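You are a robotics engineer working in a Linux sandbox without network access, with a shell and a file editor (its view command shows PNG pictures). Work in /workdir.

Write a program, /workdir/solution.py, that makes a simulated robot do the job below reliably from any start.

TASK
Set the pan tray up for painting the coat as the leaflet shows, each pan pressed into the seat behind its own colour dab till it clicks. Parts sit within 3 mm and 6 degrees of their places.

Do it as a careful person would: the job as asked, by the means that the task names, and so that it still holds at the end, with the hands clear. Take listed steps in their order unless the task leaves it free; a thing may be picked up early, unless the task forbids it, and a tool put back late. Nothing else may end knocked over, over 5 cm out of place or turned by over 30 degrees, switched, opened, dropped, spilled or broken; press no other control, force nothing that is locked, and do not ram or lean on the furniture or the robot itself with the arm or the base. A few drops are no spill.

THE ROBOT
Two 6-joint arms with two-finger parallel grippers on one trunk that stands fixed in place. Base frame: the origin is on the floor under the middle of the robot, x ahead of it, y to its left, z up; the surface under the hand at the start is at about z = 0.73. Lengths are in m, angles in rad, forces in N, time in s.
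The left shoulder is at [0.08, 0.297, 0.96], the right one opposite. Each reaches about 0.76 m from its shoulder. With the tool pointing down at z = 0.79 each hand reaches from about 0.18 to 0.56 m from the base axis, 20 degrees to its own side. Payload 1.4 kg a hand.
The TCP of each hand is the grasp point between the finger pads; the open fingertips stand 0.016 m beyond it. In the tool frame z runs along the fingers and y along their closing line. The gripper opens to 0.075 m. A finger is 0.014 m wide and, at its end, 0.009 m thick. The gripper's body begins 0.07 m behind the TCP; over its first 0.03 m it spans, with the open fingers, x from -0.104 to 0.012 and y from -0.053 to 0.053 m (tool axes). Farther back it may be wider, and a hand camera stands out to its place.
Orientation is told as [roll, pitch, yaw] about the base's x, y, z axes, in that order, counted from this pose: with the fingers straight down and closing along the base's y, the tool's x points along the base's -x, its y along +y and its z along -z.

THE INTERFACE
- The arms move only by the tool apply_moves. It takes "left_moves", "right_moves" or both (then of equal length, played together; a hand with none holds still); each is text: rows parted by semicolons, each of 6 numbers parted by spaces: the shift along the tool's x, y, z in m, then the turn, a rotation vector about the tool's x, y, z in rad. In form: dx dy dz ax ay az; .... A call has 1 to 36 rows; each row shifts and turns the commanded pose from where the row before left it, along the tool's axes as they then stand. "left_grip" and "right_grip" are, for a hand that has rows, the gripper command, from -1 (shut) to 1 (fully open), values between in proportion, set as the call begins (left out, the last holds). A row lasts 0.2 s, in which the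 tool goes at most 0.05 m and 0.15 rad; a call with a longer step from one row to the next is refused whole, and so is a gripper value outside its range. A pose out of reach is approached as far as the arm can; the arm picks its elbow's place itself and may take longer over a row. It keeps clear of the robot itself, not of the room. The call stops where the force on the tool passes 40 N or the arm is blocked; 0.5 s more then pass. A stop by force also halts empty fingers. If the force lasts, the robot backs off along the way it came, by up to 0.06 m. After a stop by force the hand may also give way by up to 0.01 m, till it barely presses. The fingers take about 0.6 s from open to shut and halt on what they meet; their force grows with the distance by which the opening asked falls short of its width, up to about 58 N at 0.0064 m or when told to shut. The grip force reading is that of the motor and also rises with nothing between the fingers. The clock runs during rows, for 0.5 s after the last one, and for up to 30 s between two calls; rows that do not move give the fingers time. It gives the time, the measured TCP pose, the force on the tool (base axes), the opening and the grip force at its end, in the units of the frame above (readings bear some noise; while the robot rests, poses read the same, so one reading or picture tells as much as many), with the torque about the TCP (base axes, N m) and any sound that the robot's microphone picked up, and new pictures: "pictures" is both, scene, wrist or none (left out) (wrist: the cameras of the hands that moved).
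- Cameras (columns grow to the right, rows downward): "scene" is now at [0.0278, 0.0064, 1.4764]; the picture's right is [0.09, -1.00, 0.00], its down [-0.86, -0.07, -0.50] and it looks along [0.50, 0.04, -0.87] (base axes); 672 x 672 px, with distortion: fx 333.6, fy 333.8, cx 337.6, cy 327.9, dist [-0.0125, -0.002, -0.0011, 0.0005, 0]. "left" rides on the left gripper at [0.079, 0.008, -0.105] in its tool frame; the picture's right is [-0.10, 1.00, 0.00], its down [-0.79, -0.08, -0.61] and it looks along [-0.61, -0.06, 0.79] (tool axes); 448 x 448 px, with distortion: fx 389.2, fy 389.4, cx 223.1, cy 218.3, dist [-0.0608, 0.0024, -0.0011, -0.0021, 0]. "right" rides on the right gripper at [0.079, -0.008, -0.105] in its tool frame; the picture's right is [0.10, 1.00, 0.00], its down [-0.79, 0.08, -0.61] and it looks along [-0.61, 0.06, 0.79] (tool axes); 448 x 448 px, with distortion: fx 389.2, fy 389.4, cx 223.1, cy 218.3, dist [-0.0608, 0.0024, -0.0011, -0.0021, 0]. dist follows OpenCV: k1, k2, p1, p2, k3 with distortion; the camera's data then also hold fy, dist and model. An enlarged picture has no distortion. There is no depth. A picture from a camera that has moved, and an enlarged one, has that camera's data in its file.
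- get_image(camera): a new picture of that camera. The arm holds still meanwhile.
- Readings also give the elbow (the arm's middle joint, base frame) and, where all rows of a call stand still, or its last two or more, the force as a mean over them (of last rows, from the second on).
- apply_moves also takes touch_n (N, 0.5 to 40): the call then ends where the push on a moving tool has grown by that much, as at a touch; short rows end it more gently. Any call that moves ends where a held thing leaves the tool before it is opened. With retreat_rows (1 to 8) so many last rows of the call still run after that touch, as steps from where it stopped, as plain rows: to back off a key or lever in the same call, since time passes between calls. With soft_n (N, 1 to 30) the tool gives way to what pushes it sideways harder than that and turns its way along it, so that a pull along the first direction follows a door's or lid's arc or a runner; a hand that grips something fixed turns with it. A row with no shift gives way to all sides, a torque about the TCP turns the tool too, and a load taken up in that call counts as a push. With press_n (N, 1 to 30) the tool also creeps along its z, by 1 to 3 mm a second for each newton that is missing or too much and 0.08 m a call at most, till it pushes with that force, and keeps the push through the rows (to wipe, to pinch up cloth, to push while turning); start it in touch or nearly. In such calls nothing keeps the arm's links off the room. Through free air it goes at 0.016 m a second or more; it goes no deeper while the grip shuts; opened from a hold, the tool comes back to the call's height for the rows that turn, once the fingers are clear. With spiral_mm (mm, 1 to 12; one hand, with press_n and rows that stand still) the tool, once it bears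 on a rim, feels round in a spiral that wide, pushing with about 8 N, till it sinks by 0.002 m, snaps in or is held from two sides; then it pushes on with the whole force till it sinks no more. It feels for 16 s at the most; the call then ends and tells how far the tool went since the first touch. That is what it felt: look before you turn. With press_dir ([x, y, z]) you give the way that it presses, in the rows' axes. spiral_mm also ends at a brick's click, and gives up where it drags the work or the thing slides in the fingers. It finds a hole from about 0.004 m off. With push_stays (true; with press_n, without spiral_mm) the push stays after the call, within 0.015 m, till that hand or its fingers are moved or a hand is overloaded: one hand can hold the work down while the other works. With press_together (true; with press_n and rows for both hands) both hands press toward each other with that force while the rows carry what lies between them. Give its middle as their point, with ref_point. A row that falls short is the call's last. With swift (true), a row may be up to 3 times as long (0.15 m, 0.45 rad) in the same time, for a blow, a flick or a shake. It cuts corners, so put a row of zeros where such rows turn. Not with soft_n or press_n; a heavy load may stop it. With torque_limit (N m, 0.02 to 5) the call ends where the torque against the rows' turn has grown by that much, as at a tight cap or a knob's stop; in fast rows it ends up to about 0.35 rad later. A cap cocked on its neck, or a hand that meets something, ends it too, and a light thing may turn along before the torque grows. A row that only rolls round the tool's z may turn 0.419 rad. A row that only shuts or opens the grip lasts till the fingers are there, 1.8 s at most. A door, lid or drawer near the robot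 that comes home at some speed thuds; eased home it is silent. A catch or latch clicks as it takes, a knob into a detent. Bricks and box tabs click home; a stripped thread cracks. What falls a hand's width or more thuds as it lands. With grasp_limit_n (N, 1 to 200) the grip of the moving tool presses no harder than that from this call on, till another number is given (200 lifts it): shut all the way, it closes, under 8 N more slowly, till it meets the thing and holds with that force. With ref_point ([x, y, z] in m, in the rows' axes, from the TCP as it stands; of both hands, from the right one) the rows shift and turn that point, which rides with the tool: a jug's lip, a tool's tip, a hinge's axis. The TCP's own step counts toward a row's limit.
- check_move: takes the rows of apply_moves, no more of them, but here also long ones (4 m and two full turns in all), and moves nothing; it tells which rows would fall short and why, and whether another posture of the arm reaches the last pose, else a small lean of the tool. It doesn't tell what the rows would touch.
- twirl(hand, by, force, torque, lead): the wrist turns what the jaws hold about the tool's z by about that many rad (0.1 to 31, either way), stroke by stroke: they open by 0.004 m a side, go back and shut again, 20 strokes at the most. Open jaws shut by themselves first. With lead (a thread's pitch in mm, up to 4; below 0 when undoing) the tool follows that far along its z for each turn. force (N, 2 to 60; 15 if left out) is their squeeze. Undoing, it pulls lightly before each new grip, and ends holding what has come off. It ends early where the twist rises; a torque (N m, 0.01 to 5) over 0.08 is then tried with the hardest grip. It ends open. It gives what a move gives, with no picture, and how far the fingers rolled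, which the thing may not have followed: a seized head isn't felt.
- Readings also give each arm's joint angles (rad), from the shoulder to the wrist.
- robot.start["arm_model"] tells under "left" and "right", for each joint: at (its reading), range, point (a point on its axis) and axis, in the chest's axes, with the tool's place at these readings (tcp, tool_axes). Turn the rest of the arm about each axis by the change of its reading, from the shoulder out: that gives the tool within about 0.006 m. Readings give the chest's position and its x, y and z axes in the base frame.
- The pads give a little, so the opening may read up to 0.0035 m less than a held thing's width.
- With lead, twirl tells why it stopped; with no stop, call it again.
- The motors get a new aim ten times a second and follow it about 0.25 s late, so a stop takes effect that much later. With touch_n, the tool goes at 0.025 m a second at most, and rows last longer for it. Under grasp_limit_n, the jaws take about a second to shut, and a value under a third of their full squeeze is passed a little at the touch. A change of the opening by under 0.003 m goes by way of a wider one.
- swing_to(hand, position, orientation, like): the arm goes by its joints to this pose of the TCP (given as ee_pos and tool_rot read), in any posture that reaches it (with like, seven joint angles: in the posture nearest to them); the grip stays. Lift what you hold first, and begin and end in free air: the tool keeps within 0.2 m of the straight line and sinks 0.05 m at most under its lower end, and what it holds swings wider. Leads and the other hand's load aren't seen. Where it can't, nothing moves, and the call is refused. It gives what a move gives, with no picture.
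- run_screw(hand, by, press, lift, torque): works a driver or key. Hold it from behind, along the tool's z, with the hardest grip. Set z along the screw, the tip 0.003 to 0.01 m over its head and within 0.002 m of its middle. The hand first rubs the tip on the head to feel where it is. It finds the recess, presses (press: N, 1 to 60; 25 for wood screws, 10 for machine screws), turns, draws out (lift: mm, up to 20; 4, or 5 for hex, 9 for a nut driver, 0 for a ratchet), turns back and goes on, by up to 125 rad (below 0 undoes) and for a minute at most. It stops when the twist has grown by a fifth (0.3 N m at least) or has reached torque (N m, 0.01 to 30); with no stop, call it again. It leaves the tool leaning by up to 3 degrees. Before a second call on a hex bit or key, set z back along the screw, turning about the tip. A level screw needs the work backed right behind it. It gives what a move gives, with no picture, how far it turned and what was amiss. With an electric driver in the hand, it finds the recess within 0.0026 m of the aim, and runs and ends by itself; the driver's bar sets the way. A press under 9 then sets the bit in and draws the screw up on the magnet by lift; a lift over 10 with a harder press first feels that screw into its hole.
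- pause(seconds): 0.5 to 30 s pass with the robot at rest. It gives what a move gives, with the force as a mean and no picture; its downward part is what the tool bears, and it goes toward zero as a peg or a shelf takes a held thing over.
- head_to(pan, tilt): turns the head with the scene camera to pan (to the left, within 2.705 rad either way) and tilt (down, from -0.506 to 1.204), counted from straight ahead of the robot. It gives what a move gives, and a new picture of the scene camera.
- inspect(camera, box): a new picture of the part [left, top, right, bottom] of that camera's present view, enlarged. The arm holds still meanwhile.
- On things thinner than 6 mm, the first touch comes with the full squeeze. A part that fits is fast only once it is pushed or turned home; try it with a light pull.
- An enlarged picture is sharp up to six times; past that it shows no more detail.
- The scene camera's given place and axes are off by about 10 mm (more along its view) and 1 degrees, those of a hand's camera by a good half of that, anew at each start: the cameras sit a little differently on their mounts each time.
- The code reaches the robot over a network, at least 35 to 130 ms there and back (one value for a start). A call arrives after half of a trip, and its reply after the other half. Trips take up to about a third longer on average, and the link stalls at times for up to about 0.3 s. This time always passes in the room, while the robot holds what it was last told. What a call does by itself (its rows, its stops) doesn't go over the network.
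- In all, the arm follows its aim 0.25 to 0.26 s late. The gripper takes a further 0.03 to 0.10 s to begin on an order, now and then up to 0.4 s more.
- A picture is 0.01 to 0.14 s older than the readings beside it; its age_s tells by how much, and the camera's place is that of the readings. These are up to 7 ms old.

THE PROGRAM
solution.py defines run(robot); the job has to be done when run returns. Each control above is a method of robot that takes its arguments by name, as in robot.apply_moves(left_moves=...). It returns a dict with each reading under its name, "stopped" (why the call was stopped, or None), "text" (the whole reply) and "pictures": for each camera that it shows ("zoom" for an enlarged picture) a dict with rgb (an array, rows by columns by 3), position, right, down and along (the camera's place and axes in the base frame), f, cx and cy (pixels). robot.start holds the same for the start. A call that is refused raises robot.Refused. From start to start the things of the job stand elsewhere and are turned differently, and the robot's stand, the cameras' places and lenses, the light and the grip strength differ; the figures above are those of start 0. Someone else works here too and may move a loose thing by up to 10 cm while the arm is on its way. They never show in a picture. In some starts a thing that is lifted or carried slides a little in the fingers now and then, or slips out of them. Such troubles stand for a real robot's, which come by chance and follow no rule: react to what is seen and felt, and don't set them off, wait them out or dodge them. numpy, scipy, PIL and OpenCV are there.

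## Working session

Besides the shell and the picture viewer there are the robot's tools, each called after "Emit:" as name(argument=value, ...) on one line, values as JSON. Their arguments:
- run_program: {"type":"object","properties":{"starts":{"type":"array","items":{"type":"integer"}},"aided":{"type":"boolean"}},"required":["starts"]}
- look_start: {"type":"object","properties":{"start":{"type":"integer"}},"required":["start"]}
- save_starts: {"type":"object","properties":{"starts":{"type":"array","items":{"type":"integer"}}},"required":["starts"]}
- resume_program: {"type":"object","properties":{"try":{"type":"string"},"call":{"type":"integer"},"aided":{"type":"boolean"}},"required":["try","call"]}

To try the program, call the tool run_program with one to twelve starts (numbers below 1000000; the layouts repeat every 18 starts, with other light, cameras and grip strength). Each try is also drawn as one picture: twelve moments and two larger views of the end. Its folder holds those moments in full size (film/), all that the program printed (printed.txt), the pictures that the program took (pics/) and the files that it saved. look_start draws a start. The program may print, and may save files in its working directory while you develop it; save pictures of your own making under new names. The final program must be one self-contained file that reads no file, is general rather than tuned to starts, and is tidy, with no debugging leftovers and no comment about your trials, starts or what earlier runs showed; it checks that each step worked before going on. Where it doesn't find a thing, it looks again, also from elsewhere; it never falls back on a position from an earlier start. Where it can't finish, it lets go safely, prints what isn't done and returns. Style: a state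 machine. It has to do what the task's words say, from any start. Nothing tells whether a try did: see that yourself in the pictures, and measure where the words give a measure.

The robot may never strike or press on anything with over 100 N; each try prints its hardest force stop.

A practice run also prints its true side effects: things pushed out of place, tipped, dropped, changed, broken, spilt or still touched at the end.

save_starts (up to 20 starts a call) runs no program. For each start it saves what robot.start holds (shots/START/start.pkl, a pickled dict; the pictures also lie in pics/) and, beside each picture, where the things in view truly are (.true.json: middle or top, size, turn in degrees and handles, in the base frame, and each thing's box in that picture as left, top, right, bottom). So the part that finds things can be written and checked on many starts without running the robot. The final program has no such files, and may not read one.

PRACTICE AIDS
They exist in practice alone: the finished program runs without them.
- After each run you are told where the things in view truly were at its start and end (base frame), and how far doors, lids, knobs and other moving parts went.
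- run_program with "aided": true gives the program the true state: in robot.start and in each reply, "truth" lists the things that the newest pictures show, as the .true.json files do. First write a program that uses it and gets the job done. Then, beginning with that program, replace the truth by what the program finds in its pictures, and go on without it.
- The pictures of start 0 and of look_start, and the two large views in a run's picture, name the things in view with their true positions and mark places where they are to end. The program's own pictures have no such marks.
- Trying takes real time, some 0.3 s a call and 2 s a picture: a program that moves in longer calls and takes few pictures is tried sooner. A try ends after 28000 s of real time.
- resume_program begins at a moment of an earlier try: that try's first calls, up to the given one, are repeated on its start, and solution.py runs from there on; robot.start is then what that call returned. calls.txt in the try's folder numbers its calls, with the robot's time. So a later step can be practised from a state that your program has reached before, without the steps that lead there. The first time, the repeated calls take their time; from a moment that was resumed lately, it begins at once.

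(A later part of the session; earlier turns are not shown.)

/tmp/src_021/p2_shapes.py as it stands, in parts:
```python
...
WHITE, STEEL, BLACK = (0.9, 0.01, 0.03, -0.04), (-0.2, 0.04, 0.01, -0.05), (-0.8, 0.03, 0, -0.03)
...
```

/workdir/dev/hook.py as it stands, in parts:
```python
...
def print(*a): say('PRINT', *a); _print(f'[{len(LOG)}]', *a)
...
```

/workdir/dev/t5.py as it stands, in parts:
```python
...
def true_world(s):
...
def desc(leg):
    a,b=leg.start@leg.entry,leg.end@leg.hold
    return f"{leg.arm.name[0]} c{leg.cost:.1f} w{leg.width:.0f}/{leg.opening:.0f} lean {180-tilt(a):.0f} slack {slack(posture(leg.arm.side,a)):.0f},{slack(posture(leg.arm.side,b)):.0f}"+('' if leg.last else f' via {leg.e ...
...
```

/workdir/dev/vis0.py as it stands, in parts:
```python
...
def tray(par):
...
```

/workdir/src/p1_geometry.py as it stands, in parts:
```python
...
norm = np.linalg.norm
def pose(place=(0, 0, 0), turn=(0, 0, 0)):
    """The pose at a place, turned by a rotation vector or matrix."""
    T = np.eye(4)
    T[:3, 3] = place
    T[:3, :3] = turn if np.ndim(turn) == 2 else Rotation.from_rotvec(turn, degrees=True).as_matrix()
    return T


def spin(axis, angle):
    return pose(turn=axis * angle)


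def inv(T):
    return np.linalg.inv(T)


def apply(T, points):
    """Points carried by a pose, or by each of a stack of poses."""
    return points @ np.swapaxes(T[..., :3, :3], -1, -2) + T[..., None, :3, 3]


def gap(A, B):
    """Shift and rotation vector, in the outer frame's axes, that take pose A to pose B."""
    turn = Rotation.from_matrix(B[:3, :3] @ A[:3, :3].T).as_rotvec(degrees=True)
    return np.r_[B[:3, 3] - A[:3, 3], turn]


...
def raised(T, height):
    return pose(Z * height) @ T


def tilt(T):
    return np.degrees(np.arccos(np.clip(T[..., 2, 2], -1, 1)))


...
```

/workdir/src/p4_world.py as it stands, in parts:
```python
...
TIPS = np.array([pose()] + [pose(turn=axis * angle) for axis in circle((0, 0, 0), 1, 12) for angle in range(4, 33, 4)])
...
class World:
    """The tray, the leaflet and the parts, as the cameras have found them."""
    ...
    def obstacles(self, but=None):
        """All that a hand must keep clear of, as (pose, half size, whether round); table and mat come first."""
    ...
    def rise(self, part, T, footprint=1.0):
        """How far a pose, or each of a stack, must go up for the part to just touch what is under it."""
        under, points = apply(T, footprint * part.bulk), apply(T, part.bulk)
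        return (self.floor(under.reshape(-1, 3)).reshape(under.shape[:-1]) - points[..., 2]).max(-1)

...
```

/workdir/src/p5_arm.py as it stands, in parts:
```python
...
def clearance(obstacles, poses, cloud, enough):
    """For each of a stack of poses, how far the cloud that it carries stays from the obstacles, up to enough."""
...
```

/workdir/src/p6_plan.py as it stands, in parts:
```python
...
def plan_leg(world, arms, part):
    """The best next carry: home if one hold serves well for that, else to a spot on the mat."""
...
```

Emit:
run_program(starts=[5,23,41,59,19,20], aided=true)

```text
start 5: the program ran to its end; ended at 173 s after 80 calls; force stops 0; side effects: none; picture: runs/023_start5/film.png
truly, at the start (base frame, m): steel dipper middle [0.363, -0.085, 0.751], turned -172.0 degrees; mixing dish middle [0.586, -0.115, 0.747], turned -40.0 degrees; blue sable brush middle [0.426, -0.172, 0.751], turned -180.0 degrees; yellow sable brush middle [0.486, -0.172, 0.751], turned -180.0 degrees; olive green pan middle [0.42, 0.385, 0.745], turned -90.0 degrees; ultramarine blue pan middle [0.419, 0.336, 0.745], turned 31.0 degrees; lemon yellow pan middle [0.42, 0.269, 0.745], turned -90.0 degrees; crimson red pan middle [0.495, 0.385, 0.745], turned -90.0 degrees; chestnut orange pan middle [0.495, 0.327, 0.745], turned -90.0 degrees; rose pink pan middle [0.495, 0.269, 0.745], turned -90.0 degrees; white pan middle [0.57, 0.385, 0.745], turned -90.0 degrees; black pan middle [0.585, 0.322, 0.745], turned 147.0 degrees; violet pan middle [0.57, 0.269, 0.745], turned -90.0 degrees; umber brown pan middle [0.657, 0.397, 0.745], turned -26.0 degrees; pan tray work mat middle [0.54, 0.08, 0.742], turned -90.0 degrees; pan tray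 middle [0.55, 0.08, 0.755], turned -90.0 degrees
truly, at the end (base frame, m): steel dipper middle [0.363, -0.085, 0.751], turned -172.0 degrees; steel dipper middle [0.619, -0.018, 0.764], turned 119.0 degrees; mixing dish middle [0.586, -0.115, 0.747], turned -40.0 degrees; black brush rest middle [0.681, -0.29, 0.746], turned -173.0 degrees; blue sable brush middle [0.426, -0.172, 0.751], turned -180.0 degrees; yellow sable brush middle [0.486, -0.172, 0.751], turned -180.0 degrees; olive green pan middle [0.42, 0.385, 0.745], turned -90.0 degrees; ultramarine blue pan middle [0.419, 0.336, 0.745], turned 31.0 degrees; lemon yellow pan middle [0.42, 0.269, 0.745], turned -90.0 degrees; crimson red pan middle [0.495, 0.385, 0.745], turned -90.0 degrees; chestnut orange pan middle [0.495, 0.327, 0.745], turned -90.0 degrees; rose pink pan middle [0.495, 0.269, 0.745], turned -90.0 degrees; white pan middle [0.57, 0.385, 0.745], turned -90.0 degrees; black pan middle [0.585, 0.322, 0.745], turned 147.0 degrees; violet pan middle [0.57, 0.269, 0.745], turned -90.0 degrees; umber brown pan middle [0.657, 0.397, 0.745], turned -26.0 degrees
real 322 cpu 95 calls 80 catches 0 pops 0

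start 23: the program ran to its end; ended at 175 s after 81 calls; force stops 0; side effects: none; picture: runs/023_start23/film.png
truly, at the start (base frame, m): steel dipper middle [0.363, -0.085, 0.751], turned -172.0 degrees; mixing dish middle [0.586, -0.115, 0.747], turned -40.0 degrees; blue sable brush middle [0.426, -0.172, 0.751], turned -180.0 degrees; yellow sable brush middle [0.486, -0.172, 0.751], turned -180.0 degrees; olive green pan middle [0.42, 0.385, 0.745], turned -90.0 degrees; ultramarine blue pan middle [0.419, 0.336, 0.745], turned 31.0 degrees; lemon yellow pan middle [0.42, 0.269, 0.745], turned -90.0 degrees; crimson red pan middle [0.495, 0.385, 0.745], turned -90.0 degrees; chestnut orange pan middle [0.495, 0.327, 0.745], turned -90.0 degrees; rose pink pan middle [0.495, 0.269, 0.745], turned -90.0 degrees; white pan middle [0.57, 0.385, 0.745], turned -90.0 degrees; black pan middle [0.585, 0.322, 0.745], turned 147.0 degrees; violet pan middle [0.57, 0.269, 0.745], turned -90.0 degrees; umber brown pan middle [0.657, 0.397, 0.745], turned -26.0 degrees; pan tray work mat middle [0.54, 0.08, 0.742], turned -90.0 degrees; pan tray middle [0.55, 0.08, 0.755], turned -90.0 degrees
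truly, at the end (base frame, m): steel dipper middle [0.363, -0.085, 0.751], turned -172.0 degrees; steel dipper middle [0.619, -0.018, 0.764], turned 117.0 degrees; mixing dish middle [0.586, -0.115, 0.747], turned -40.0 degrees; black brush rest middle [0.681, -0.29, 0.746], turned -173.0 degrees; blue sable brush middle [0.426, -0.172, 0.751], turned -180.0 degrees; yellow sable brush middle [0.486, -0.172, 0.751], turned -180.0 degrees; olive green pan middle [0.42, 0.385, 0.745], turned -90.0 degrees; ultramarine blue pan middle [0.419, 0.336, 0.745], turned 31.0 degrees; lemon yellow pan middle [0.42, 0.269, 0.745], turned -90.0 degrees; crimson red pan middle [0.495, 0.385, 0.745], turned -90.0 degrees; chestnut orange pan middle [0.495, 0.327, 0.745], turned -90.0 degrees; rose pink pan middle [0.495, 0.269, 0.745], turned -90.0 degrees; white pan middle [0.57, 0.385, 0.745], turned -90.0 degrees; black pan middle [0.585, 0.322, 0.745], turned 147.0 degrees; violet pan middle [0.57, 0.269, 0.745], turned -90.0 degrees; umber brown pan middle [0.657, 0.397, 0.745], turned -26.0 degrees
real 316 cpu 98 calls 81 catches 0 pops 0

start 41: the program ran to its end; ended at 181 s after 79 calls; force stops 0; side effects: none; picture: runs/023_start41/film.png
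truly, at the start (base frame, m): steel dipper middle [0.363, -0.085, 0.751], turned -172.0 degrees; mixing dish middle [0.586, -0.115, 0.747], turned -40.0 degrees; blue sable brush middle [0.426, -0.172, 0.751], turned 180.0 degrees; yellow sable brush middle [0.486, -0.172, 0.751], turned 180.0 degrees; olive green pan middle [0.42, 0.385, 0.745], turned -90.0 degrees; ultramarine blue pan middle [0.419, 0.336, 0.745], turned 31.0 degrees; lemon yellow pan middle [0.42, 0.269, 0.745], turned -90.0 degrees; crimson red pan middle [0.495, 0.385, 0.745], turned -90.0 degrees; chestnut orange pan middle [0.495, 0.327, 0.745], turned -90.0 degrees; rose pink pan middle [0.495, 0.269, 0.745], turned -90.0 degrees; black pan middle [0.585, 0.322, 0.745], turned 147.0 degrees; violet pan middle [0.57, 0.269, 0.745], turned -90.0 degrees; umber brown pan middle [0.657, 0.397, 0.745], turned -26.0 degrees; pan tray work mat middle [0.54, 0.08, 0.742], turned -90.0 degrees; pan tray middle [0.55, 0.08, 0.755], turned -90.0 degrees
truly, at the end (base frame, m): steel dipper middle [0.363, -0.085, 0.751], turned -172.0 degrees; steel dipper middle [0.619, -0.018, 0.764], turned 122.0 degrees; mixing dish middle [0.586, -0.115, 0.747], turned -40.0 degrees; black brush rest middle [0.681, -0.29, 0.746], turned -173.0 degrees; blue sable brush middle [0.426, -0.172, 0.751], turned 180.0 degrees; yellow sable brush middle [0.486, -0.172, 0.751], turned 180.0 degrees; olive green pan middle [0.42, 0.385, 0.745], turned -90.0 degrees; ultramarine blue pan middle [0.419, 0.336, 0.745], turned 31.0 degrees; lemon yellow pan middle [0.42, 0.269, 0.745], turned -90.0 degrees; crimson red pan middle [0.495, 0.385, 0.745], turned -90.0 degrees; chestnut orange pan middle [0.495, 0.327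, 0.745], turned -90.0 degrees; rose pink pan middle [0.495, 0.269, 0.745], turned -90.0 degrees; white pan middle [0.57, 0.385, 0.745], turned -90.0 degrees; black pan middle [0.585, 0.322, 0.745], turned 147.0 degrees; violet pan middle [0.57, 0.269, 0.745], turned -90.0 degrees; umber brown pan middle [0.657, 0.397, 0.745], turned -26.0 degrees
real 316 cpu 94 calls 79 catches 0 pops 0

start 59: the program ran to its end; ended at 182 s after 84 calls; force stops 0; side effects: none; picture: runs/023_start59/film.png
truly, at the start (base frame, m): steel dipper middle [0.363, -0.085, 0.751], turned -172.0 degrees; mixing dish middle [0.586, -0.115, 0.747], turned -40.0 degrees; blue sable brush middle [0.426, -0.172, 0.751], turned -180.0 degrees; yellow sable brush middle [0.486, -0.172, 0.751], turned -180.0 degrees; olive green pan middle [0.42, 0.385, 0.745], turned -90.0 degrees; ultramarine blue pan middle [0.419, 0.336, 0.745], turned 31.0 degrees; lemon yellow pan middle [0.42, 0.269, 0.745], turned -90.0 degrees; crimson red pan middle [0.495, 0.385, 0.745], turned -90.0 degrees; chestnut orange pan middle [0.495, 0.327, 0.745], turned -90.0 degrees; rose pink pan middle [0.495, 0.269, 0.745], turned -90.0 degrees; white pan middle [0.57, 0.385, 0.745], turned -90.0 degrees; black pan middle [0.585, 0.322, 0.745], turned 147.0 degrees; violet pan middle [0.57, 0.269, 0.745], turned -90.0 degrees; umber brown pan middle [0.657, 0.397, 0.745], turned -26.0 degrees; pan tray work mat middle [0.54, 0.08, 0.742], turned -90.0 degrees; pan tray middle [0.55, 0.08, 0.755], turned -90.0 degrees
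truly, at the end (base frame, m): steel dipper middle [0.363, -0.085, 0.751], turned -172.0 degrees; steel dipper middle [0.619, -0.018, 0.764], turned 145.0 degrees; mixing dish middle [0.586, -0.115, 0.747], turned -40.0 degrees; black brush rest middle [0.681, -0.29, 0.746], turned -173.0 degrees; blue sable brush middle [0.426, -0.172, 0.751], turned -180.0 degrees; yellow sable brush middle [0.486, -0.172, 0.751], turned -180.0 degrees; olive green pan middle [0.42, 0.385, 0.745], turned -90.0 degrees; ultramarine blue pan middle [0.419, 0.336, 0.745], turned 31.0 degrees; lemon yellow pan middle [0.42, 0.269, 0.745], turned -90.0 degrees; crimson red pan middle [0.495, 0.385, 0.745], turned -90.0 degrees; chestnut orange pan middle [0.495, 0.327, 0.745], turned -90.0 degrees; rose pink pan middle [0.495, 0.269, 0.745], turned -90.0 degrees; white pan middle [0.57, 0.385, 0.745], turned -90.0 degrees; black pan middle [0.585, 0.322, 0.745], turned 147.0 degrees; violet pan middle [0.57, 0.269, 0.745], turned -90.0 degrees; umber brown pan middle [0.657, 0.397, 0.745], turned -26.0 degrees
real 328 cpu 98 calls 84 catches 0 pops 0

start 19: the program ran to its end; ended at 171 s after 80 calls; force stops 0; side effects: none; picture: runs/023_start19/film.png
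truly, at the start (base frame, m): steel dipper middle [0.751, -0.311, 0.745], turned -162.0 degrees; mixing dish middle [0.357, -0.064, 0.744], turned -125.0 degrees; black brush rest middle [0.685, -0.03, 0.75], turned 156.0 degrees; blue sable brush middle [0.426, -0.222, 0.751], turned -180.0 degrees; yellow sable brush middle [0.486, -0.222, 0.751], turned -180.0 degrees; olive green pan middle [0.44, 0.335, 0.745], turned -94.0 degrees; ultramarine blue pan middle [0.42, 0.277, 0.745], turned -90.0 degrees; lemon yellow pan middle [0.42, 0.219, 0.745], turned -90.0 degrees; crimson red pan middle [0.495, 0.335, 0.745], turned -90.0 degrees; chestnut orange pan middle [0.495, 0.277, 0.745], turned -90.0 degrees; rose pink pan middle [0.495, 0.219, 0.745], turned -90.0 degrees; white pan middle [0.59, 0.335, 0.745], turned 177.0 degrees; black pan middle [0.57, 0.277, 0.745], turned -90.0 degrees; violet pan middle [0.57, 0.219, 0.745], turned -90.0 degrees; umber brown pan middle [0.642, 0.352, 0.745], turned 84.0 degrees; pan tray work mat middle [0.54, 0.03, 0.742], turned -90.0 degrees
truly, at the end (base frame, m): steel dipper middle [0.53, -0.309, 0.753], turned -16.0 degrees; steel dipper middle [0.619, -0.068, 0.764], turned -96.0 degrees; mixing dish middle [0.356, -0.064, 0.744], turned -125.0 degrees; black brush rest middle [0.685, -0.03, 0.75], turned 156.0 degrees; blue sable brush middle [0.426, -0.222, 0.751], turned -180.0 degrees; yellow sable brush middle [0.486, -0.222, 0.751], turned -180.0 degrees; olive green pan middle [0.44, 0.335, 0.745], turned -94.0 degrees; ultramarine blue pan middle [0.42, 0.277, 0.745], turned -90.0 degrees; lemon yellow pan middle [0.42, 0.219, 0.745], turned -90.0 degrees; crimson red pan middle [0.495, 0.335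, 0.745], turned -90.0 degrees; chestnut orange pan middle [0.495, 0.277, 0.745], turned -90.0 degrees; rose pink pan middle [0.495, 0.219, 0.745], turned -90.0 degrees; white pan middle [0.59, 0.335, 0.745], turned 177.0 degrees; black pan middle [0.57, 0.277, 0.745], turned -90.0 degrees; violet pan middle [0.57, 0.219, 0.745], turned -90.0 degrees; umber brown pan middle [0.642, 0.352, 0.745], turned 84.0 degrees
real 306 cpu 87 calls 80 catches 0 pops 0

start 20: the program ran to its end; ended at 72 s after 15 calls; force stops 0; side effects: none; picture: runs/023_start20/film.png
truly, at the start (base frame, m): steel dipper middle [0.495, -0.137, 0.753], turned -16.0 degrees; steel dipper middle [0.614, -0.197, 0.753], turned -90.0 degrees; mixing dish middle [0.34, 0.191, 0.747], turned -50.0 degrees; black brush rest middle [0.727, -0.167, 0.742], turned -85.0 degrees; blue sable brush middle [0.376, -0.122, 0.751], turned -180.0 degrees; yellow sable brush middle [0.436, -0.122, 0.751], turned -180.0 degrees; olive green pan middle [0.37, 0.435, 0.745], turned -90.0 degrees; ultramarine blue pan middle [0.37, 0.377, 0.745], turned -90.0 degrees; lemon yellow pan middle [0.37, 0.319, 0.745], turned -90.0 degrees; crimson red pan middle [0.445, 0.435, 0.745], turned -90.0 degrees; chestnut orange pan middle [0.445, 0.377, 0.745], turned -90.0 degrees; rose pink pan middle [0.445, 0.319, 0.745], turned -90.0 degrees; white pan middle [0.52, 0.435, 0.745], turned -90.0 degrees; black pan middle [0.52, 0.377, 0.745], turned -90.0 degrees; violet pan middle [0.52, 0.319, 0.745], turned -90.0 degrees; pan tray middle [0.5, 0.13, 0.755], turned -90.0 degrees
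truly, at the end (base frame, m): steel dipper middle [0.495, -0.137, 0.753], turned -16.0 degrees; steel dipper middle [0.614, -0.197, 0.753], turned -90.0 degrees; mixing dish middle [0.34, 0.191, 0.747], turned -50.0 degrees; black brush rest middle [0.727, -0.167, 0.742], turned -85.0 degrees; blue sable brush middle [0.376, -0.122, 0.751], turned -180.0 degrees; yellow sable brush middle [0.436, -0.122, 0.751], turned -180.0 degrees; olive green pan middle [0.37, 0.435, 0.745], turned -90.0 degrees; ultramarine blue pan middle [0.37, 0.377, 0.745], turned -90.0 degrees; lemon yellow pan middle [0.37, 0.319, 0.745], turned -90.0 degrees; crimson red pan middle [0.445, 0.435, 0.745], turned -90.0 degrees; chestnut orange pan middle [0.445, 0.377, 0.745], turned -90.0 degrees; rose pink pan middle [0.445, 0.319, 0.745], turned -90.0 degrees; white pan middle [0.52, 0.435, 0.745], turned -90.0 degrees; black pan middle [0.52, 0.377, 0.745], turned -90.0 degrees; violet pan middle [0.52, 0.319, 0.745], turned -90.0 degrees; umber brown pan middle [0.582, 0.419, 0.745], turned 150.0 degrees
[10] brush rest: no hand can get hold of it
[13] brush rest: no hand can get hold of it
[15] Not done: brush rest is not in its place.
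real 228 cpu 80 calls 15 catches 0 pops 0
```

```bash
cd /workdir/dev; cat > t55.py <<'EOF'
from t5 import *
from scipy.spatial.distance import cdist
def gaps(w,p):
    ob=w.obstacles(but=p)
    pts=np.insert(apply(p.T,p.bulk),3,0,axis=1);pts[:,2]=np.maximum(pts[:,2],742)
    out={}
    names=['table','mat','slot']+['stand']*4+['post']*8+['tray']*6+[q.name for q in w.parts if q is not p and q.T is not None]+['leaflet','shelf','plate','b','b']
    for n,o in list(zip(names,ob))[2:]:
        out[n]=min(out.get(n,99),clearance([o],pose()[None],pts,60)[0])
    return out
if __name__=='__main__':
  allg=[];pans=[]
  for s in range(18):
    w,arms=true_world(s)
    print(s,'leaflet',(inv(w.tray)@w.leaflet)[:2,3].round(),round(gap(pose(),w.leaflet)[5]))
    for i,p in enumerate(w.parts[:14]):
        g=gaps(w,p);k=min(g,key=g.get);allg.append((g[k],s,p.name,k))
        if i<10:
            r=(inv(w.tray)@p.T);yaw=np.degrees(np.arctan2(r[1,0],r[0,0]))
            pans.append((i,*r[:2,3].round(),round(yaw)))
  for g in sorted(allg)[:30]: print(round(g[0],1),*g[1:])
  pans=np.array(pans)
  for i in range(10):
      q=pans[pans[:,0]==i];m=np.median(q[:,1:3],0);d=norm(q[:,1:3]-m,axis=1);print(i,m,(d>2).sum(),d.max().round(),q[d>2][:,1:].tolist() if i==9 else '')
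EOF
OMP_NUM_THREADS=1 python3 t55.py
```

```text
0 leaflet [221.   3.] 8
1 leaflet [221.  -7.] -3
2 leaflet [211. -16.] 1
3 leaflet [212. -45.] 0
4 leaflet [223. -55.] -4
5 leaflet [223. -37.] 5
6 leaflet [212.  29.] -9
7 leaflet [210. -46.] 8
8 leaflet [222.  48.] 10
9 leaflet [212.  81.] -4
10 leaflet [223. -54.] -1
11 leaflet [216.  -2.] -1
12 leaflet [221.  68.] -10
13 leaflet [229. -16.] 10
14 leaflet [197.  -5.] -5
15 leaflet [213.  31.] -4
16 leaflet [215. -80.] 5
17 leaflet [226.  45.] -12
1.0 4 mixing dish slot
1.0 2 back dipper slot
8.7 17 front dipper slot
13.6 3 pan 1 of the back row pan 5 of the front row
13.6 3 pan 5 of the front row pan 1 of the back row
13.7 8 pan 2 of the front row pan 3 of the front row
13.8 9 brush rest slot
13.9 8 pan 3 of the front row pan 2 of the front row
14.0 9 pan 5 of the front row pan 1 of the back row
14.1 9 pan 1 of the back row pan 5 of the front row
15.0 12 pan 3 of the back row pan 5 of the back row
15.0 12 pan 5 of the back row pan 3 of the back row
15.2 7 pan 2 of the front row pan 3 of the front row
15.3 7 pan 3 of the front row pan 2 of the front row
15.8 17 brush rest blue brush
16.1 10 pan 1 of the front row pan 5 of the front row
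16.1 10 pan 5 of the front row pan 1 of the front row
16.2 5 pan 2 of the front row pan 3 of the front row
16.3 17 pan 3 of the front row pan 2 of the front row
16.3 17 pan 2 of the front row pan 3 of the front row
16.4 5 pan 3 of the front row pan 2 of the front row
16.7 10 pan 3 of the back row pan 5 of the back row
16.9 10 pan 5 of the back row pan 3 of the back row
16.9 11 pan 2 of the front row pan 3 of the front row
17.0 11 pan 3 of the front row pan 2 of the front row
17.2 15 pan 3 of the back row pan 2 of the front row
17.2 17 pan 3 of the back row pan 5 of the back row
17.2 17 pan 5 of the back row pan 3 of the back row
17.3 15 pan 2 of the front row pan 3 of the back row
17.7 6 brush rest slot
0 [ 20. 305.] 5 23.0 
1 [-130.  189.] 3 18.0 
2 [-55. 247.] 5 20.0 
3 [-55. 305.] 0 0.0 
4 [-55. 189.] 4 22.0 
5 [ 20. 189.] 6 19.0 
6 [-130.  247.] 4 23.0 
7 [-130.  305.] 2 25.0 
8 [ 95. 305.] 9 27.0 
9 [ 20. 247.] 5 23.0 [[35.0, 242.0, -123.0], [33.0, 260.0, -178.0], [34.0, 265.0, 173.0], [31.0, 247.0, -69.0], [32.0, 243.0, -77.0]]
```

```bash
cd /workdir/dev; cat > t56.py <<'EOF'
from t55 import *
import t5
base,arms=true_world(0)
GRID=[(20,305),(-130,189),(-55,247),(-55,305),(-55,189),(20,189),(-130,247),(-130,305),(95,305),(20,247)]
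def layout(seed):
    r=np.random.default_rng(seed)
    TR=pose((r.choice([350,400,450,500,550],p=[.08,.12,.28,.18,.34]),r.choice([-20,30,80,130],p=[.3,.33,.3,.07]),738))
    leaf=TR@pose((r.uniform(200,228),r.uniform(-80,80),-8),Z*r.uniform(-12,12))@spin(Y,25)
    w=World(TR,leaf,[WHITE]*10)
    for p,g in zip(w.parts,GRID): p.T=TR@pose((*g,7),Z*90*0)
    for p in w.parts[:10]: p.T=pose(p.T[:3,3],base.parts[3].T[:3,:3])
    for p,q in zip(w.parts[14:],base.parts[14:]): p.T=TR@inv(base.tray)@q.T
    def ok(p):
        g=gaps(w,p);g.pop('slot');return min(g.values())>13.5
    for i in r.permutation(10)[:r.integers(1,5)]:
        p=w.parts[i];keep=p.T
        for _ in range(50):
            p.T=pose(keep[:3,3]+(*r.uniform(-20,20,2),0),Z*r.uniform(0,180))
            if ok(p): break
            p.T=keep
    for p in w.parts[10:14]:
        while True:
            T=TR@pose((r.uniform(-198,260),r.uniform(-440,70),0),Z*r.uniform(0,360))
            tips=pose(T[:3,3])@TIPS@pose(turn=T[:3,:3]);rise=w.rise(p,tips);k=rise.argmin();p.T=raised(tips[k],rise[k])
            rr=min(np.hypot(T[0,3]-60,T[1,3]-y) for y in (300,-300))
            if rr<730 and T[0,3]>200 and ok(p) and gaps(w,p)['slot']>1: break
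    return w
if __name__=='__main__':
  for seed in range(int(sys.argv[1]),int(sys.argv[2])):
    w=layout(seed);t0=time.time()
    for i,p in enumerate(w.parts):
        o=f'{seed} {w.tray[:2,3]} {i} {p.T[:3,3].round()} t{tilt(p.T):.0f}:';worst=0
        for k in range(3):
            leg=plan_leg(w,arms,p)
            if leg is None: o+=' NONE';break
            o+=' ['+desc(leg)+']';p.T=leg.end;p.relays+=1;worst=max(worst,leg.pick['cost'][0])
            if leg.last: break
        p.T=p.goal
        if 'NONE' in o or worst>17 or not leg.last: print(o,flush=True)
    print('done',seed,round(time.time()-t0),flush=True)
EOF
(OMP_NUM_THREADS=1 python3 t56.py 0 60 > /tmp/cov_a.txt 2>&1 &) ; (OMP_NUM_THREADS=1 python3 t56.py 60 120 > /tmp/cov_b.txt 2>&1 &) ; sleep 200; cat /tmp/cov_a.txt /tmp/cov_b.txt
```

```text
done 0 14
done 1 10
done 2 9
done 3 5
done 4 15
done 5 9
6 [500.  30.] 13 [ 748. -333.  742.] t0: [r c23.4 w8/21 lean 44 slack 9,23]
done 6 12
done 7 5
done 8 4
done 9 13
10 [550. -20.] 10 [731.  16. 745.] t0: [l c38.2 w4/16 lean 45 slack 4,46 via [400.  80.]] [r c10.3 w38/52 lean 30 slack 64,32]
done 10 16
done 11 5
done 12 8
done 13 7
14 [550.  30.] 13 [700.  61. 750.] t0: [l c26.3 w8/26 lean 48 slack 17,49 via [445. 230.]] [l c2.0 w8/22 lean 10 slack 55,40]
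done 14 9
done 15 9
done 16 8
done 17 11
done 18 9
done 19 8
done 20 6
done 60 10
done 61 6
done 62 10
done 63 9
done 64 17
done 65 8
done 66 6
done 67 10
done 68 7
done 69 10
done 70 7
done 71 9
done 72 11
73 [500.  30.] 12 [ 741. -153.  739.] t0: NONE
done 73 7
done 74 11
done 75 12
done 76 6
done 77 11
done 78 15
```

```bash
cd /workdir; awk -F'[][ ]' '$2>=330 && $2<=700' runs/020_start13/trace.txt | grep -v feel | cut -c1-150 | head -120
```

```text
[336 t513.7]   MOVE {} F [-1.2, 2.3, 0.6] w 0.0326  heard: snap
[336 t513.7]   sink 7 miss [ 0.7  0.4 -0.8] lead [ 1.1  0.2 -3.2] Fz 0.6
[336 t513.7]   pressed: clicked True offers 0
[340 t517.5]   bearing 0.92 d [-0.  -1.  -0.4 -0.1  0.  -0.1] 
[340 t517.5]   check 1.00 off [-0.2 -0.2 -0.9 -0.7 -0.  -0.3] home True
[341 t525.0] == back dipper at [ 379. -143.  753.] tilt 0: right c1.5 w38/52 lean 0,0 slack 52,25 
[343 t530.1]   spot 0.85 d [-2.7 -0.9  2.9 -0.1  0.5  0. ] err [-18.4  10.   -1.1  -1.2  -0.4  -1.9]
[345 t532.5]   spot 0.85 d [-0.1 -0.3 -0.3  0.1 -0.1  0. ] err [-18.7   9.6  -1.3  -1.2  -0.5  -2. ]
[353 t543.9]   bearing 0.89 d [ 0.4 -0.6 -0.2 -0.4  0.1 -0.1] off [ 2.  -1.  24.1  0.2 -0.8 -0. ]
[355 t546.4]   bearing 0.88 d [ 0.2 -0.2 -0.  -0.1 -0.1  0. ] off [-0.2 -1.1 10.5 -0.5  0.1 -0. ]
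[367 t559.9]   sink 12 miss [ 0.7  0.2 -0.1] lead [ -3.9  -1.  -15.1] Fz 6.3
[368 t559.9]   bearing 0.89 d [-0.5  0.3  0.8 -0.1  0.1 -0. ] off [ 0.3  0.5  0.6  0.  -0.1  0. ]
[369 t562.7]   pressed: clicked False offers 0
[373 t566.7]   bearing 0.88 d [ 1.7  0.7  1.1  0.5 -0.3  0. ] 
[373 t566.7]   check 0.83 off [ 0.4  0.3  0.4  0.4 -0.4  0. ] home True
[373 t566.7] == front dipper at [ 191. -152.  750.] tilt 21: right c10.6 w38/52 lean 20,40 slack 47,39 via [ 382. -109.  753.]
[375 t577.2]   spot 0.75 d [ 6.3 -1.2  2.4  0.   0.   0. ] err [-11.8   8.8   0.8  -1.2  -0.6  -2. ]
[375 t577.2] == front dipper at [ 191. -152.  751.] tilt 12: right c8.4 w38/52 lean 19,30 slack 46,34 
[377 t583.6]   spot 0.73 d [ 0.5  1.2 -1.6  0.  -0.  -0. ] err [-11.4   9.9  -0.8  -1.2  -0.6  -2. ]
[380 t588.2]   spot 0.69 d [-1.4  0.7 -1.9 -0.  -0.  -0. ] err [-13.2  10.6  -2.7  -1.2  -0.6  -2. ]
[388 t603.4]   bearing 0.84 d [ 0.9  1.7 -1.5  0.7 -0.5  0.2] off [-0.6  5.1 21.2  0.8 -1.  -0. ]
[390 t606.6]   bearing 0.86 d [-0.8  1.4 -0.   0.2 -0.2  0.2] off [-1.4  1.1  9.8 -0.  -0.2  0. ]
[401 t619.6]   sink 11 miss [1.  1.3 2.1] lead [ -5.2  -4.8 -15.4] Fz 7.1
[402 t619.6]   bearing 0.89 d [ 0.1 -0.5  1.   0.1  0.2 -0.1] off [ 1.1  0.9  2.9  0.7 -0.2  0. ]
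[404 t622.5]   pressed: clicked False offers 1
[405 t622.5]   bearing 0.89 d [ 0.2  0.5 -1.2  0.1  0.1 -0.1] off [ 1.   0.9  3.   0.7 -0.2 -0. ]
[407 t623.9]   bearing 0.88 d [ 0.5 -1.5 -0.4  0.1  0.1 -0. ] off [ 0.2 -1.3  6.6 -0.2  0.5  0. ]
[416 t634.8]   sink 9 miss [1.2 1.3 3.7] lead [ -6.1  -2.3 -15.1] Fz 3.9
[417 t634.8]   bearing 0.88 d [ 0.9 -0.5  1.1 -0.2 -0.1 -0.1] off [ 2.3  0.8  4.9 -0.1 -0.7  0. ]
[419 t637.7]   pressed: clicked False offers 2
[420 t637.7]   bearing 0.89 d [-0.3  1.  -0.6  0.  -0.1  0.1] off [ 2.1  0.3  9.7 -1.1 -0.4 -0. ]
[431 t649.3]   sink 11 miss [0.8 0.7 2.1] lead [ -4.4  -1.6 -16.6] Fz 4.6
[432 t649.3]   bearing 0.87 d [-0.9 -0.4  0.8 -0.4 -0.  -0.1] off [-0.9  1.2  2.9 -0.1 -0.2  0. ]
[434 t653.6]   pressed: clicked False offers 3
[435 t653.6]   bearing 0.86 d [-0.2  1.  -1.3  0.4 -0.1  0.3] off [-1.3  0.2  4.5 -0.1 -0.1 -0. ]
[438 t657.6]   bearing 0.88 d [-0.2  0.   0.1  0.1  0.3 -0. ] off [ 0.6  0.9 11.1  0.4 -0.1  0. ]
[446 t666.2]   sink 8 miss [0.7 0.6 3.8] lead [ -2.5  -3.1 -14.5] Fz 3.1
[447 t666.2]   bearing 0.89 d [ 0.3 -0.3  1.1 -0.2  0.  -0. ] off [ 1.9 -0.7  4.9 -0.2 -0.  -0. ]
[449 t669.1]   pressed: clicked False offers 4
[450 t669.1]   bearing 0.89 d [-0.1  0.5 -0.9  0.  -0.1 -0.1] off [ 3.6  0.5 11.9  0.5 -0.7 -0. ]
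[454 t672.8]   bearing 0.88 d [ 0.8 -0.8  0.  -0.1 -0.2 -0.2] off [ 1.3 -1.9 11.5 -0.1 -0.3 -0. ]
[463 t683.9]   sink 9 miss [0.9 0.2 3.6] lead [ -3.    0.2 -14.9] Fz 2.8
[464 t683.9]   bearing 0.88 d [-0.6 -0.7  0.5 -0.1 -0.1  0.2] off [-0.7 -1.5  4.1 -0.1 -0.2  0. ]
[466 t686.9]   pressed: clicked False offers 5
[467 t686.9]   bearing 0.86 d [-0.5  1.3 -1.   0.1 -0.   0.1] off [-0.3 -2.6 11.  -0.3 -0.2  0. ]
[473 t694.0]   bearing 0.90 d [ 1.2 -0.2  1.1  0.3  0.2 -0.1] off [ 0.5 -0.5 10.1  0.3  0.3 -0. ]
[480 t702.5]   sink 7 miss [1.  1.1 4.8] lead [ -1.8  -2.1 -17.1] Fz 2.8
[481 t702.5]   bearing 0.88 d [-0.  -1.6  0.2 -0.2  0.2 -0.2] off [ 2.1  0.5  5.  -0.1 -0.2 -0. ]
[483 t706.9]   pressed: clicked False offers 6
[484 t706.9]   bearing 0.88 d [ 0.2  1.2 -0.9 -0.  -0.3  0.1] off [ 2.2  0.5 11.4 -0.2 -0.6 -0. ]
[495 t718.5]   sink 11 miss [0.8 0.4 2.3] lead [ -4.6  -0.7 -15. ] Fz 2.6
[496 t718.5]   bearing 0.88 d [-0.5 -1.1  0.9 -0.3  0.   0. ] off [-1.5  1.1  3.2 -0.2 -0.3  0. ]
[498 t721.5]   pressed: clicked False offers 7
[499 t721.5]   bearing 0.87 d [-0.7  2.1 -1.   0.2 -0.3  0.2] off [-2.3 -0.2  6.9 -0.8  0.   0. ]
[507 t731.8]   sink 8 miss [0.3 0.2 3.8] lead [ -1.2  -1.4 -15. ] Fz 2.3
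[508 t731.8]   bearing 0.89 d [-0.3 -0.5  1.2  0.2  0.5 -0.1] off [ 1.8 -2.1  5.   0.3  0.4 -0. ]
[509 t734.5]   pressed: clicked False offers 8
[509 t734.5] PRINT front dipper: it does not go into its seat
[512 t746.9]   recover
[526 t761.4]   sink 12 miss [ 0.3  1.8 -0.2] lead [ -2.6  -5.4 -14.9] Fz 6.9
[533 t772.2] survey tray [382.82  91.44] missing [] doubted []
[533 t772.2] == front dipper at [260. -12. 757.] tilt 90: left c18.6 w38/52 lean 50,40 slack 24,30 
[535 t799.3]   spot 0.31 d [0. 0. 0. 0. 0. 0.] err [-24.9  14.7   0.8  -2.   -2.4  -0.9]
[538 t807.5] survey tray [382.82  91.44] missing [] doubted []
[538 t807.5] == front dipper at [231.  -9. 753.] tilt 0: left c1.4 w38/52 lean 0,0 slack 49,35 
[540 t832.6]   spot 0.76 d [-3.7 -1.7 -3.5 -0.4  0.8  0. ] err [-26.5  12.   -4.1  -2.1  -1.4  -0.9]
[543 t835.8]   spot 0.74 d [-1.4 -0.6 -0.1 -0.1  0.1  0. ] err [-27.7  11.8  -4.1  -2.2  -1.3  -0.9]
[551 t850.3]   bearing 0.95 d [-3.4 -1.9 -1.3 -0.3  0.  -0.3] off [-4.2 -3.  20.5 -0.4  0.2  0. ]
[554 t854.5]   bearing 0.94 d [-0.1  0.   0.2 -0.   0.1 -0. ] off [-0.2 -1.1 11.4 -0.3 -0.  -0. ]
[563 t864.9]   sink 9 miss [ 0.4 -0.8  5.5] lead [ -3.8   4.8 -16.4] Fz 5.6
[564 t864.9]   bearing 0.92 d [ 0.5  0.4  0.1 -0.   0.1  0.1] off [ 1.2 -0.2  5.6 -0.1 -0.2  0. ]
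[566 t868.7]   pressed: clicked False offers 1
[567 t868.7]   bearing 0.92 d [ 0.5  0.4 -0.5  0.  -0.1 -0. ] off [ 1.7 -0.2  6.9 -0.3 -0.2  0. ]
[575 t878.1]   sink 8 miss [ 0.7 -0.8  4.7] lead [ -3.5   2.8 -15.8] Fz 4.2
[576 t878.1]   bearing 0.92 d [ 0.6  0.9  0.8 -0.  -0.   0.1] off [ 1.6  0.2  5.4  0.  -0.5  0. ]
[578 t882.2]   pressed: clicked False offers 2
[579 t882.2]   bearing 0.93 d [-0.8 -0.9 -0.6  0.  -0.  -0.1] off [ 2.1 -0.6 11.6 -0.  -0.1  0. ]
[589 t893.7]   sink 10 miss [ 0.3 -0.6  5.3] lead [ -1.8   2.1 -15.7] Fz 3.4
[590 t893.7]   bearing 0.91 d [-0.2 -0.2  0.3 -0.   0.1 -0.1] off [ 1.3  0.3  5.5  0.1 -0.3  0. ]
[592 t897.6]   pressed: clicked False offers 3
[593 t897.6]   bearing 0.92 d [-0.1  0.4 -0.6  0.1 -0.   0.1] off [ 0.7  0.5  8.9 -0.  -0.   0. ]
[602 t908.0]   sink 9 miss [ 1.  -1.1  4.7] lead [ -4.8   2.8 -15.8] Fz 2.4
[603 t908.0]   bearing 0.93 d [ 0.9  0.5  0.6 -0.  -0.   0.1] off [ 1.1 -1.5  5.2 -0.  -0.6 -0. ]
[605 t911.9]   pressed: clicked False offers 4
[606 t911.9]   bearing 0.92 d [-0.1  0.6 -0.6 -0.1  0.3  0.1] off [ 1.3 -1.8 13.7 -0.2 -0.5 -0. ]
[617 t924.0]   sink 11 miss [ 0.4 -0.3  4.5] lead [ -2.1   0.3 -14.8] Fz 2.5
[618 t924.0]   bearing 0.93 d [-0.3 -0.6  0.9  0.1 -0.1 -0.1] off [-0.9  0.4  5.2  0.4 -0.2 -0. ]
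[620 t928.1]   pressed: clicked False offers 5
[621 t928.1]   bearing 0.92 d [-0.5 -1.1 -0.9  0.  -0.1 -0.2] off [-1.3  0.4 10.   0.1 -0.2  0. ]
[630 t939.3]   sink 9 miss [ 0.7 -0.7  4.9] lead [ -2.4   2.3 -14.9] Fz 3.2
[631 t939.3]   bearing 0.93 d [-0.1  0.7  0.7 -0.1  0.1  0.1] off [ 1.9 -1.   5.5 -0.1 -0.3 -0. ]
[633 t943.2]   pressed: clicked False offers 6
[634 t943.2]   bearing 0.91 d [-0.1 -0.7 -0.7  0.1 -0.  -0.2] off [ 2.8 -1.8 10.9 -0.3 -0.2 -0. ]
[640 t949.5]   bearing 0.92 d [ 0.1  0.5  0.2  0.1 -0.   0.1] off [ 0.   0.9 10.   0.   0.   0. ]
[647 t957.8]   sink 7 miss [-0.  -0.2  5.1] lead [ -0.4   2.4 -16. ] Fz 3.3
[648 t957.8]   bearing 0.92 d [-0.4 -0.6  0.6 -0.1 -0.1 -0.2] off [ 1.9  1.4  5.5  0.1 -0.3 -0. ]
[650 t961.5]   pressed: clicked False offers 7
[651 t961.5]   bearing 0.93 d [ 0.9  0.8 -0.8  0.1 -0.   0.2] off [ 2.7  0.7 15.2 -0.1 -0.2  0. ]
[654 t964.7]   bearing 0.91 d [0.4 0.6 0.2 0.1 0.  0.1] off [ 1.4  0.9 10.8 -0.1 -0.1  0. ]
[661 t972.8]   sink 7 miss [ 1.5 -0.1  4.8] lead [ -6.2  -0.1 -14.7] Fz 3.4
[662 t972.8]   bearing 0.92 d [ 0.2 -0.4  0.5 -0.1 -0.   0. ] off [-0.2 -2.5  5.  -0.3 -0.5  0. ]
[663 t975.2]   pressed: clicked False offers 8
[663 t975.2] PRINT front dipper: it does not go into its seat
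[665 t981.3]   recover
[677 t993.4]   sink 10 miss [ 0.1  0.9 -0. ] lead [  1.3  -2.5 -12.1] Fz 10.6
[683 t1002.4] survey tray [382.82  91.44] missing [] doubted []
[683 t1002.4] == front dipper at [232. 133. 753.] tilt 1: right c1.4 w38/52 lean 1,0 slack 24,36 
[685 t1014.6]   spot 0.72 d [ 1.6 -0.6 -4.  -0.1 -0.9  0. ] err [-18.2  10.4  -7.1  -1.3  -1.8  -2. ]
[687 t1016.8]   spot 0.73 d [-0.6  0.7  0.3  0.  -0.1  0. ] err [-19.1  11.1  -6.8  -1.3  -1.9  -2. ]
[695 t1030.0]   bearing 0.87 d [-1.4  0.9 -1.6  0.1 -0.3  0.3] off [-0.5  4.5 25.   0.2 -1.3  0. ]
[697 t1033.0]   bearing 0.86 d [ 0.2 -0.5 -0.  -0.2  0.1 -0. ] off [ 1.  -0.1 11.5 -0.4 -0.2 -0. ]
```

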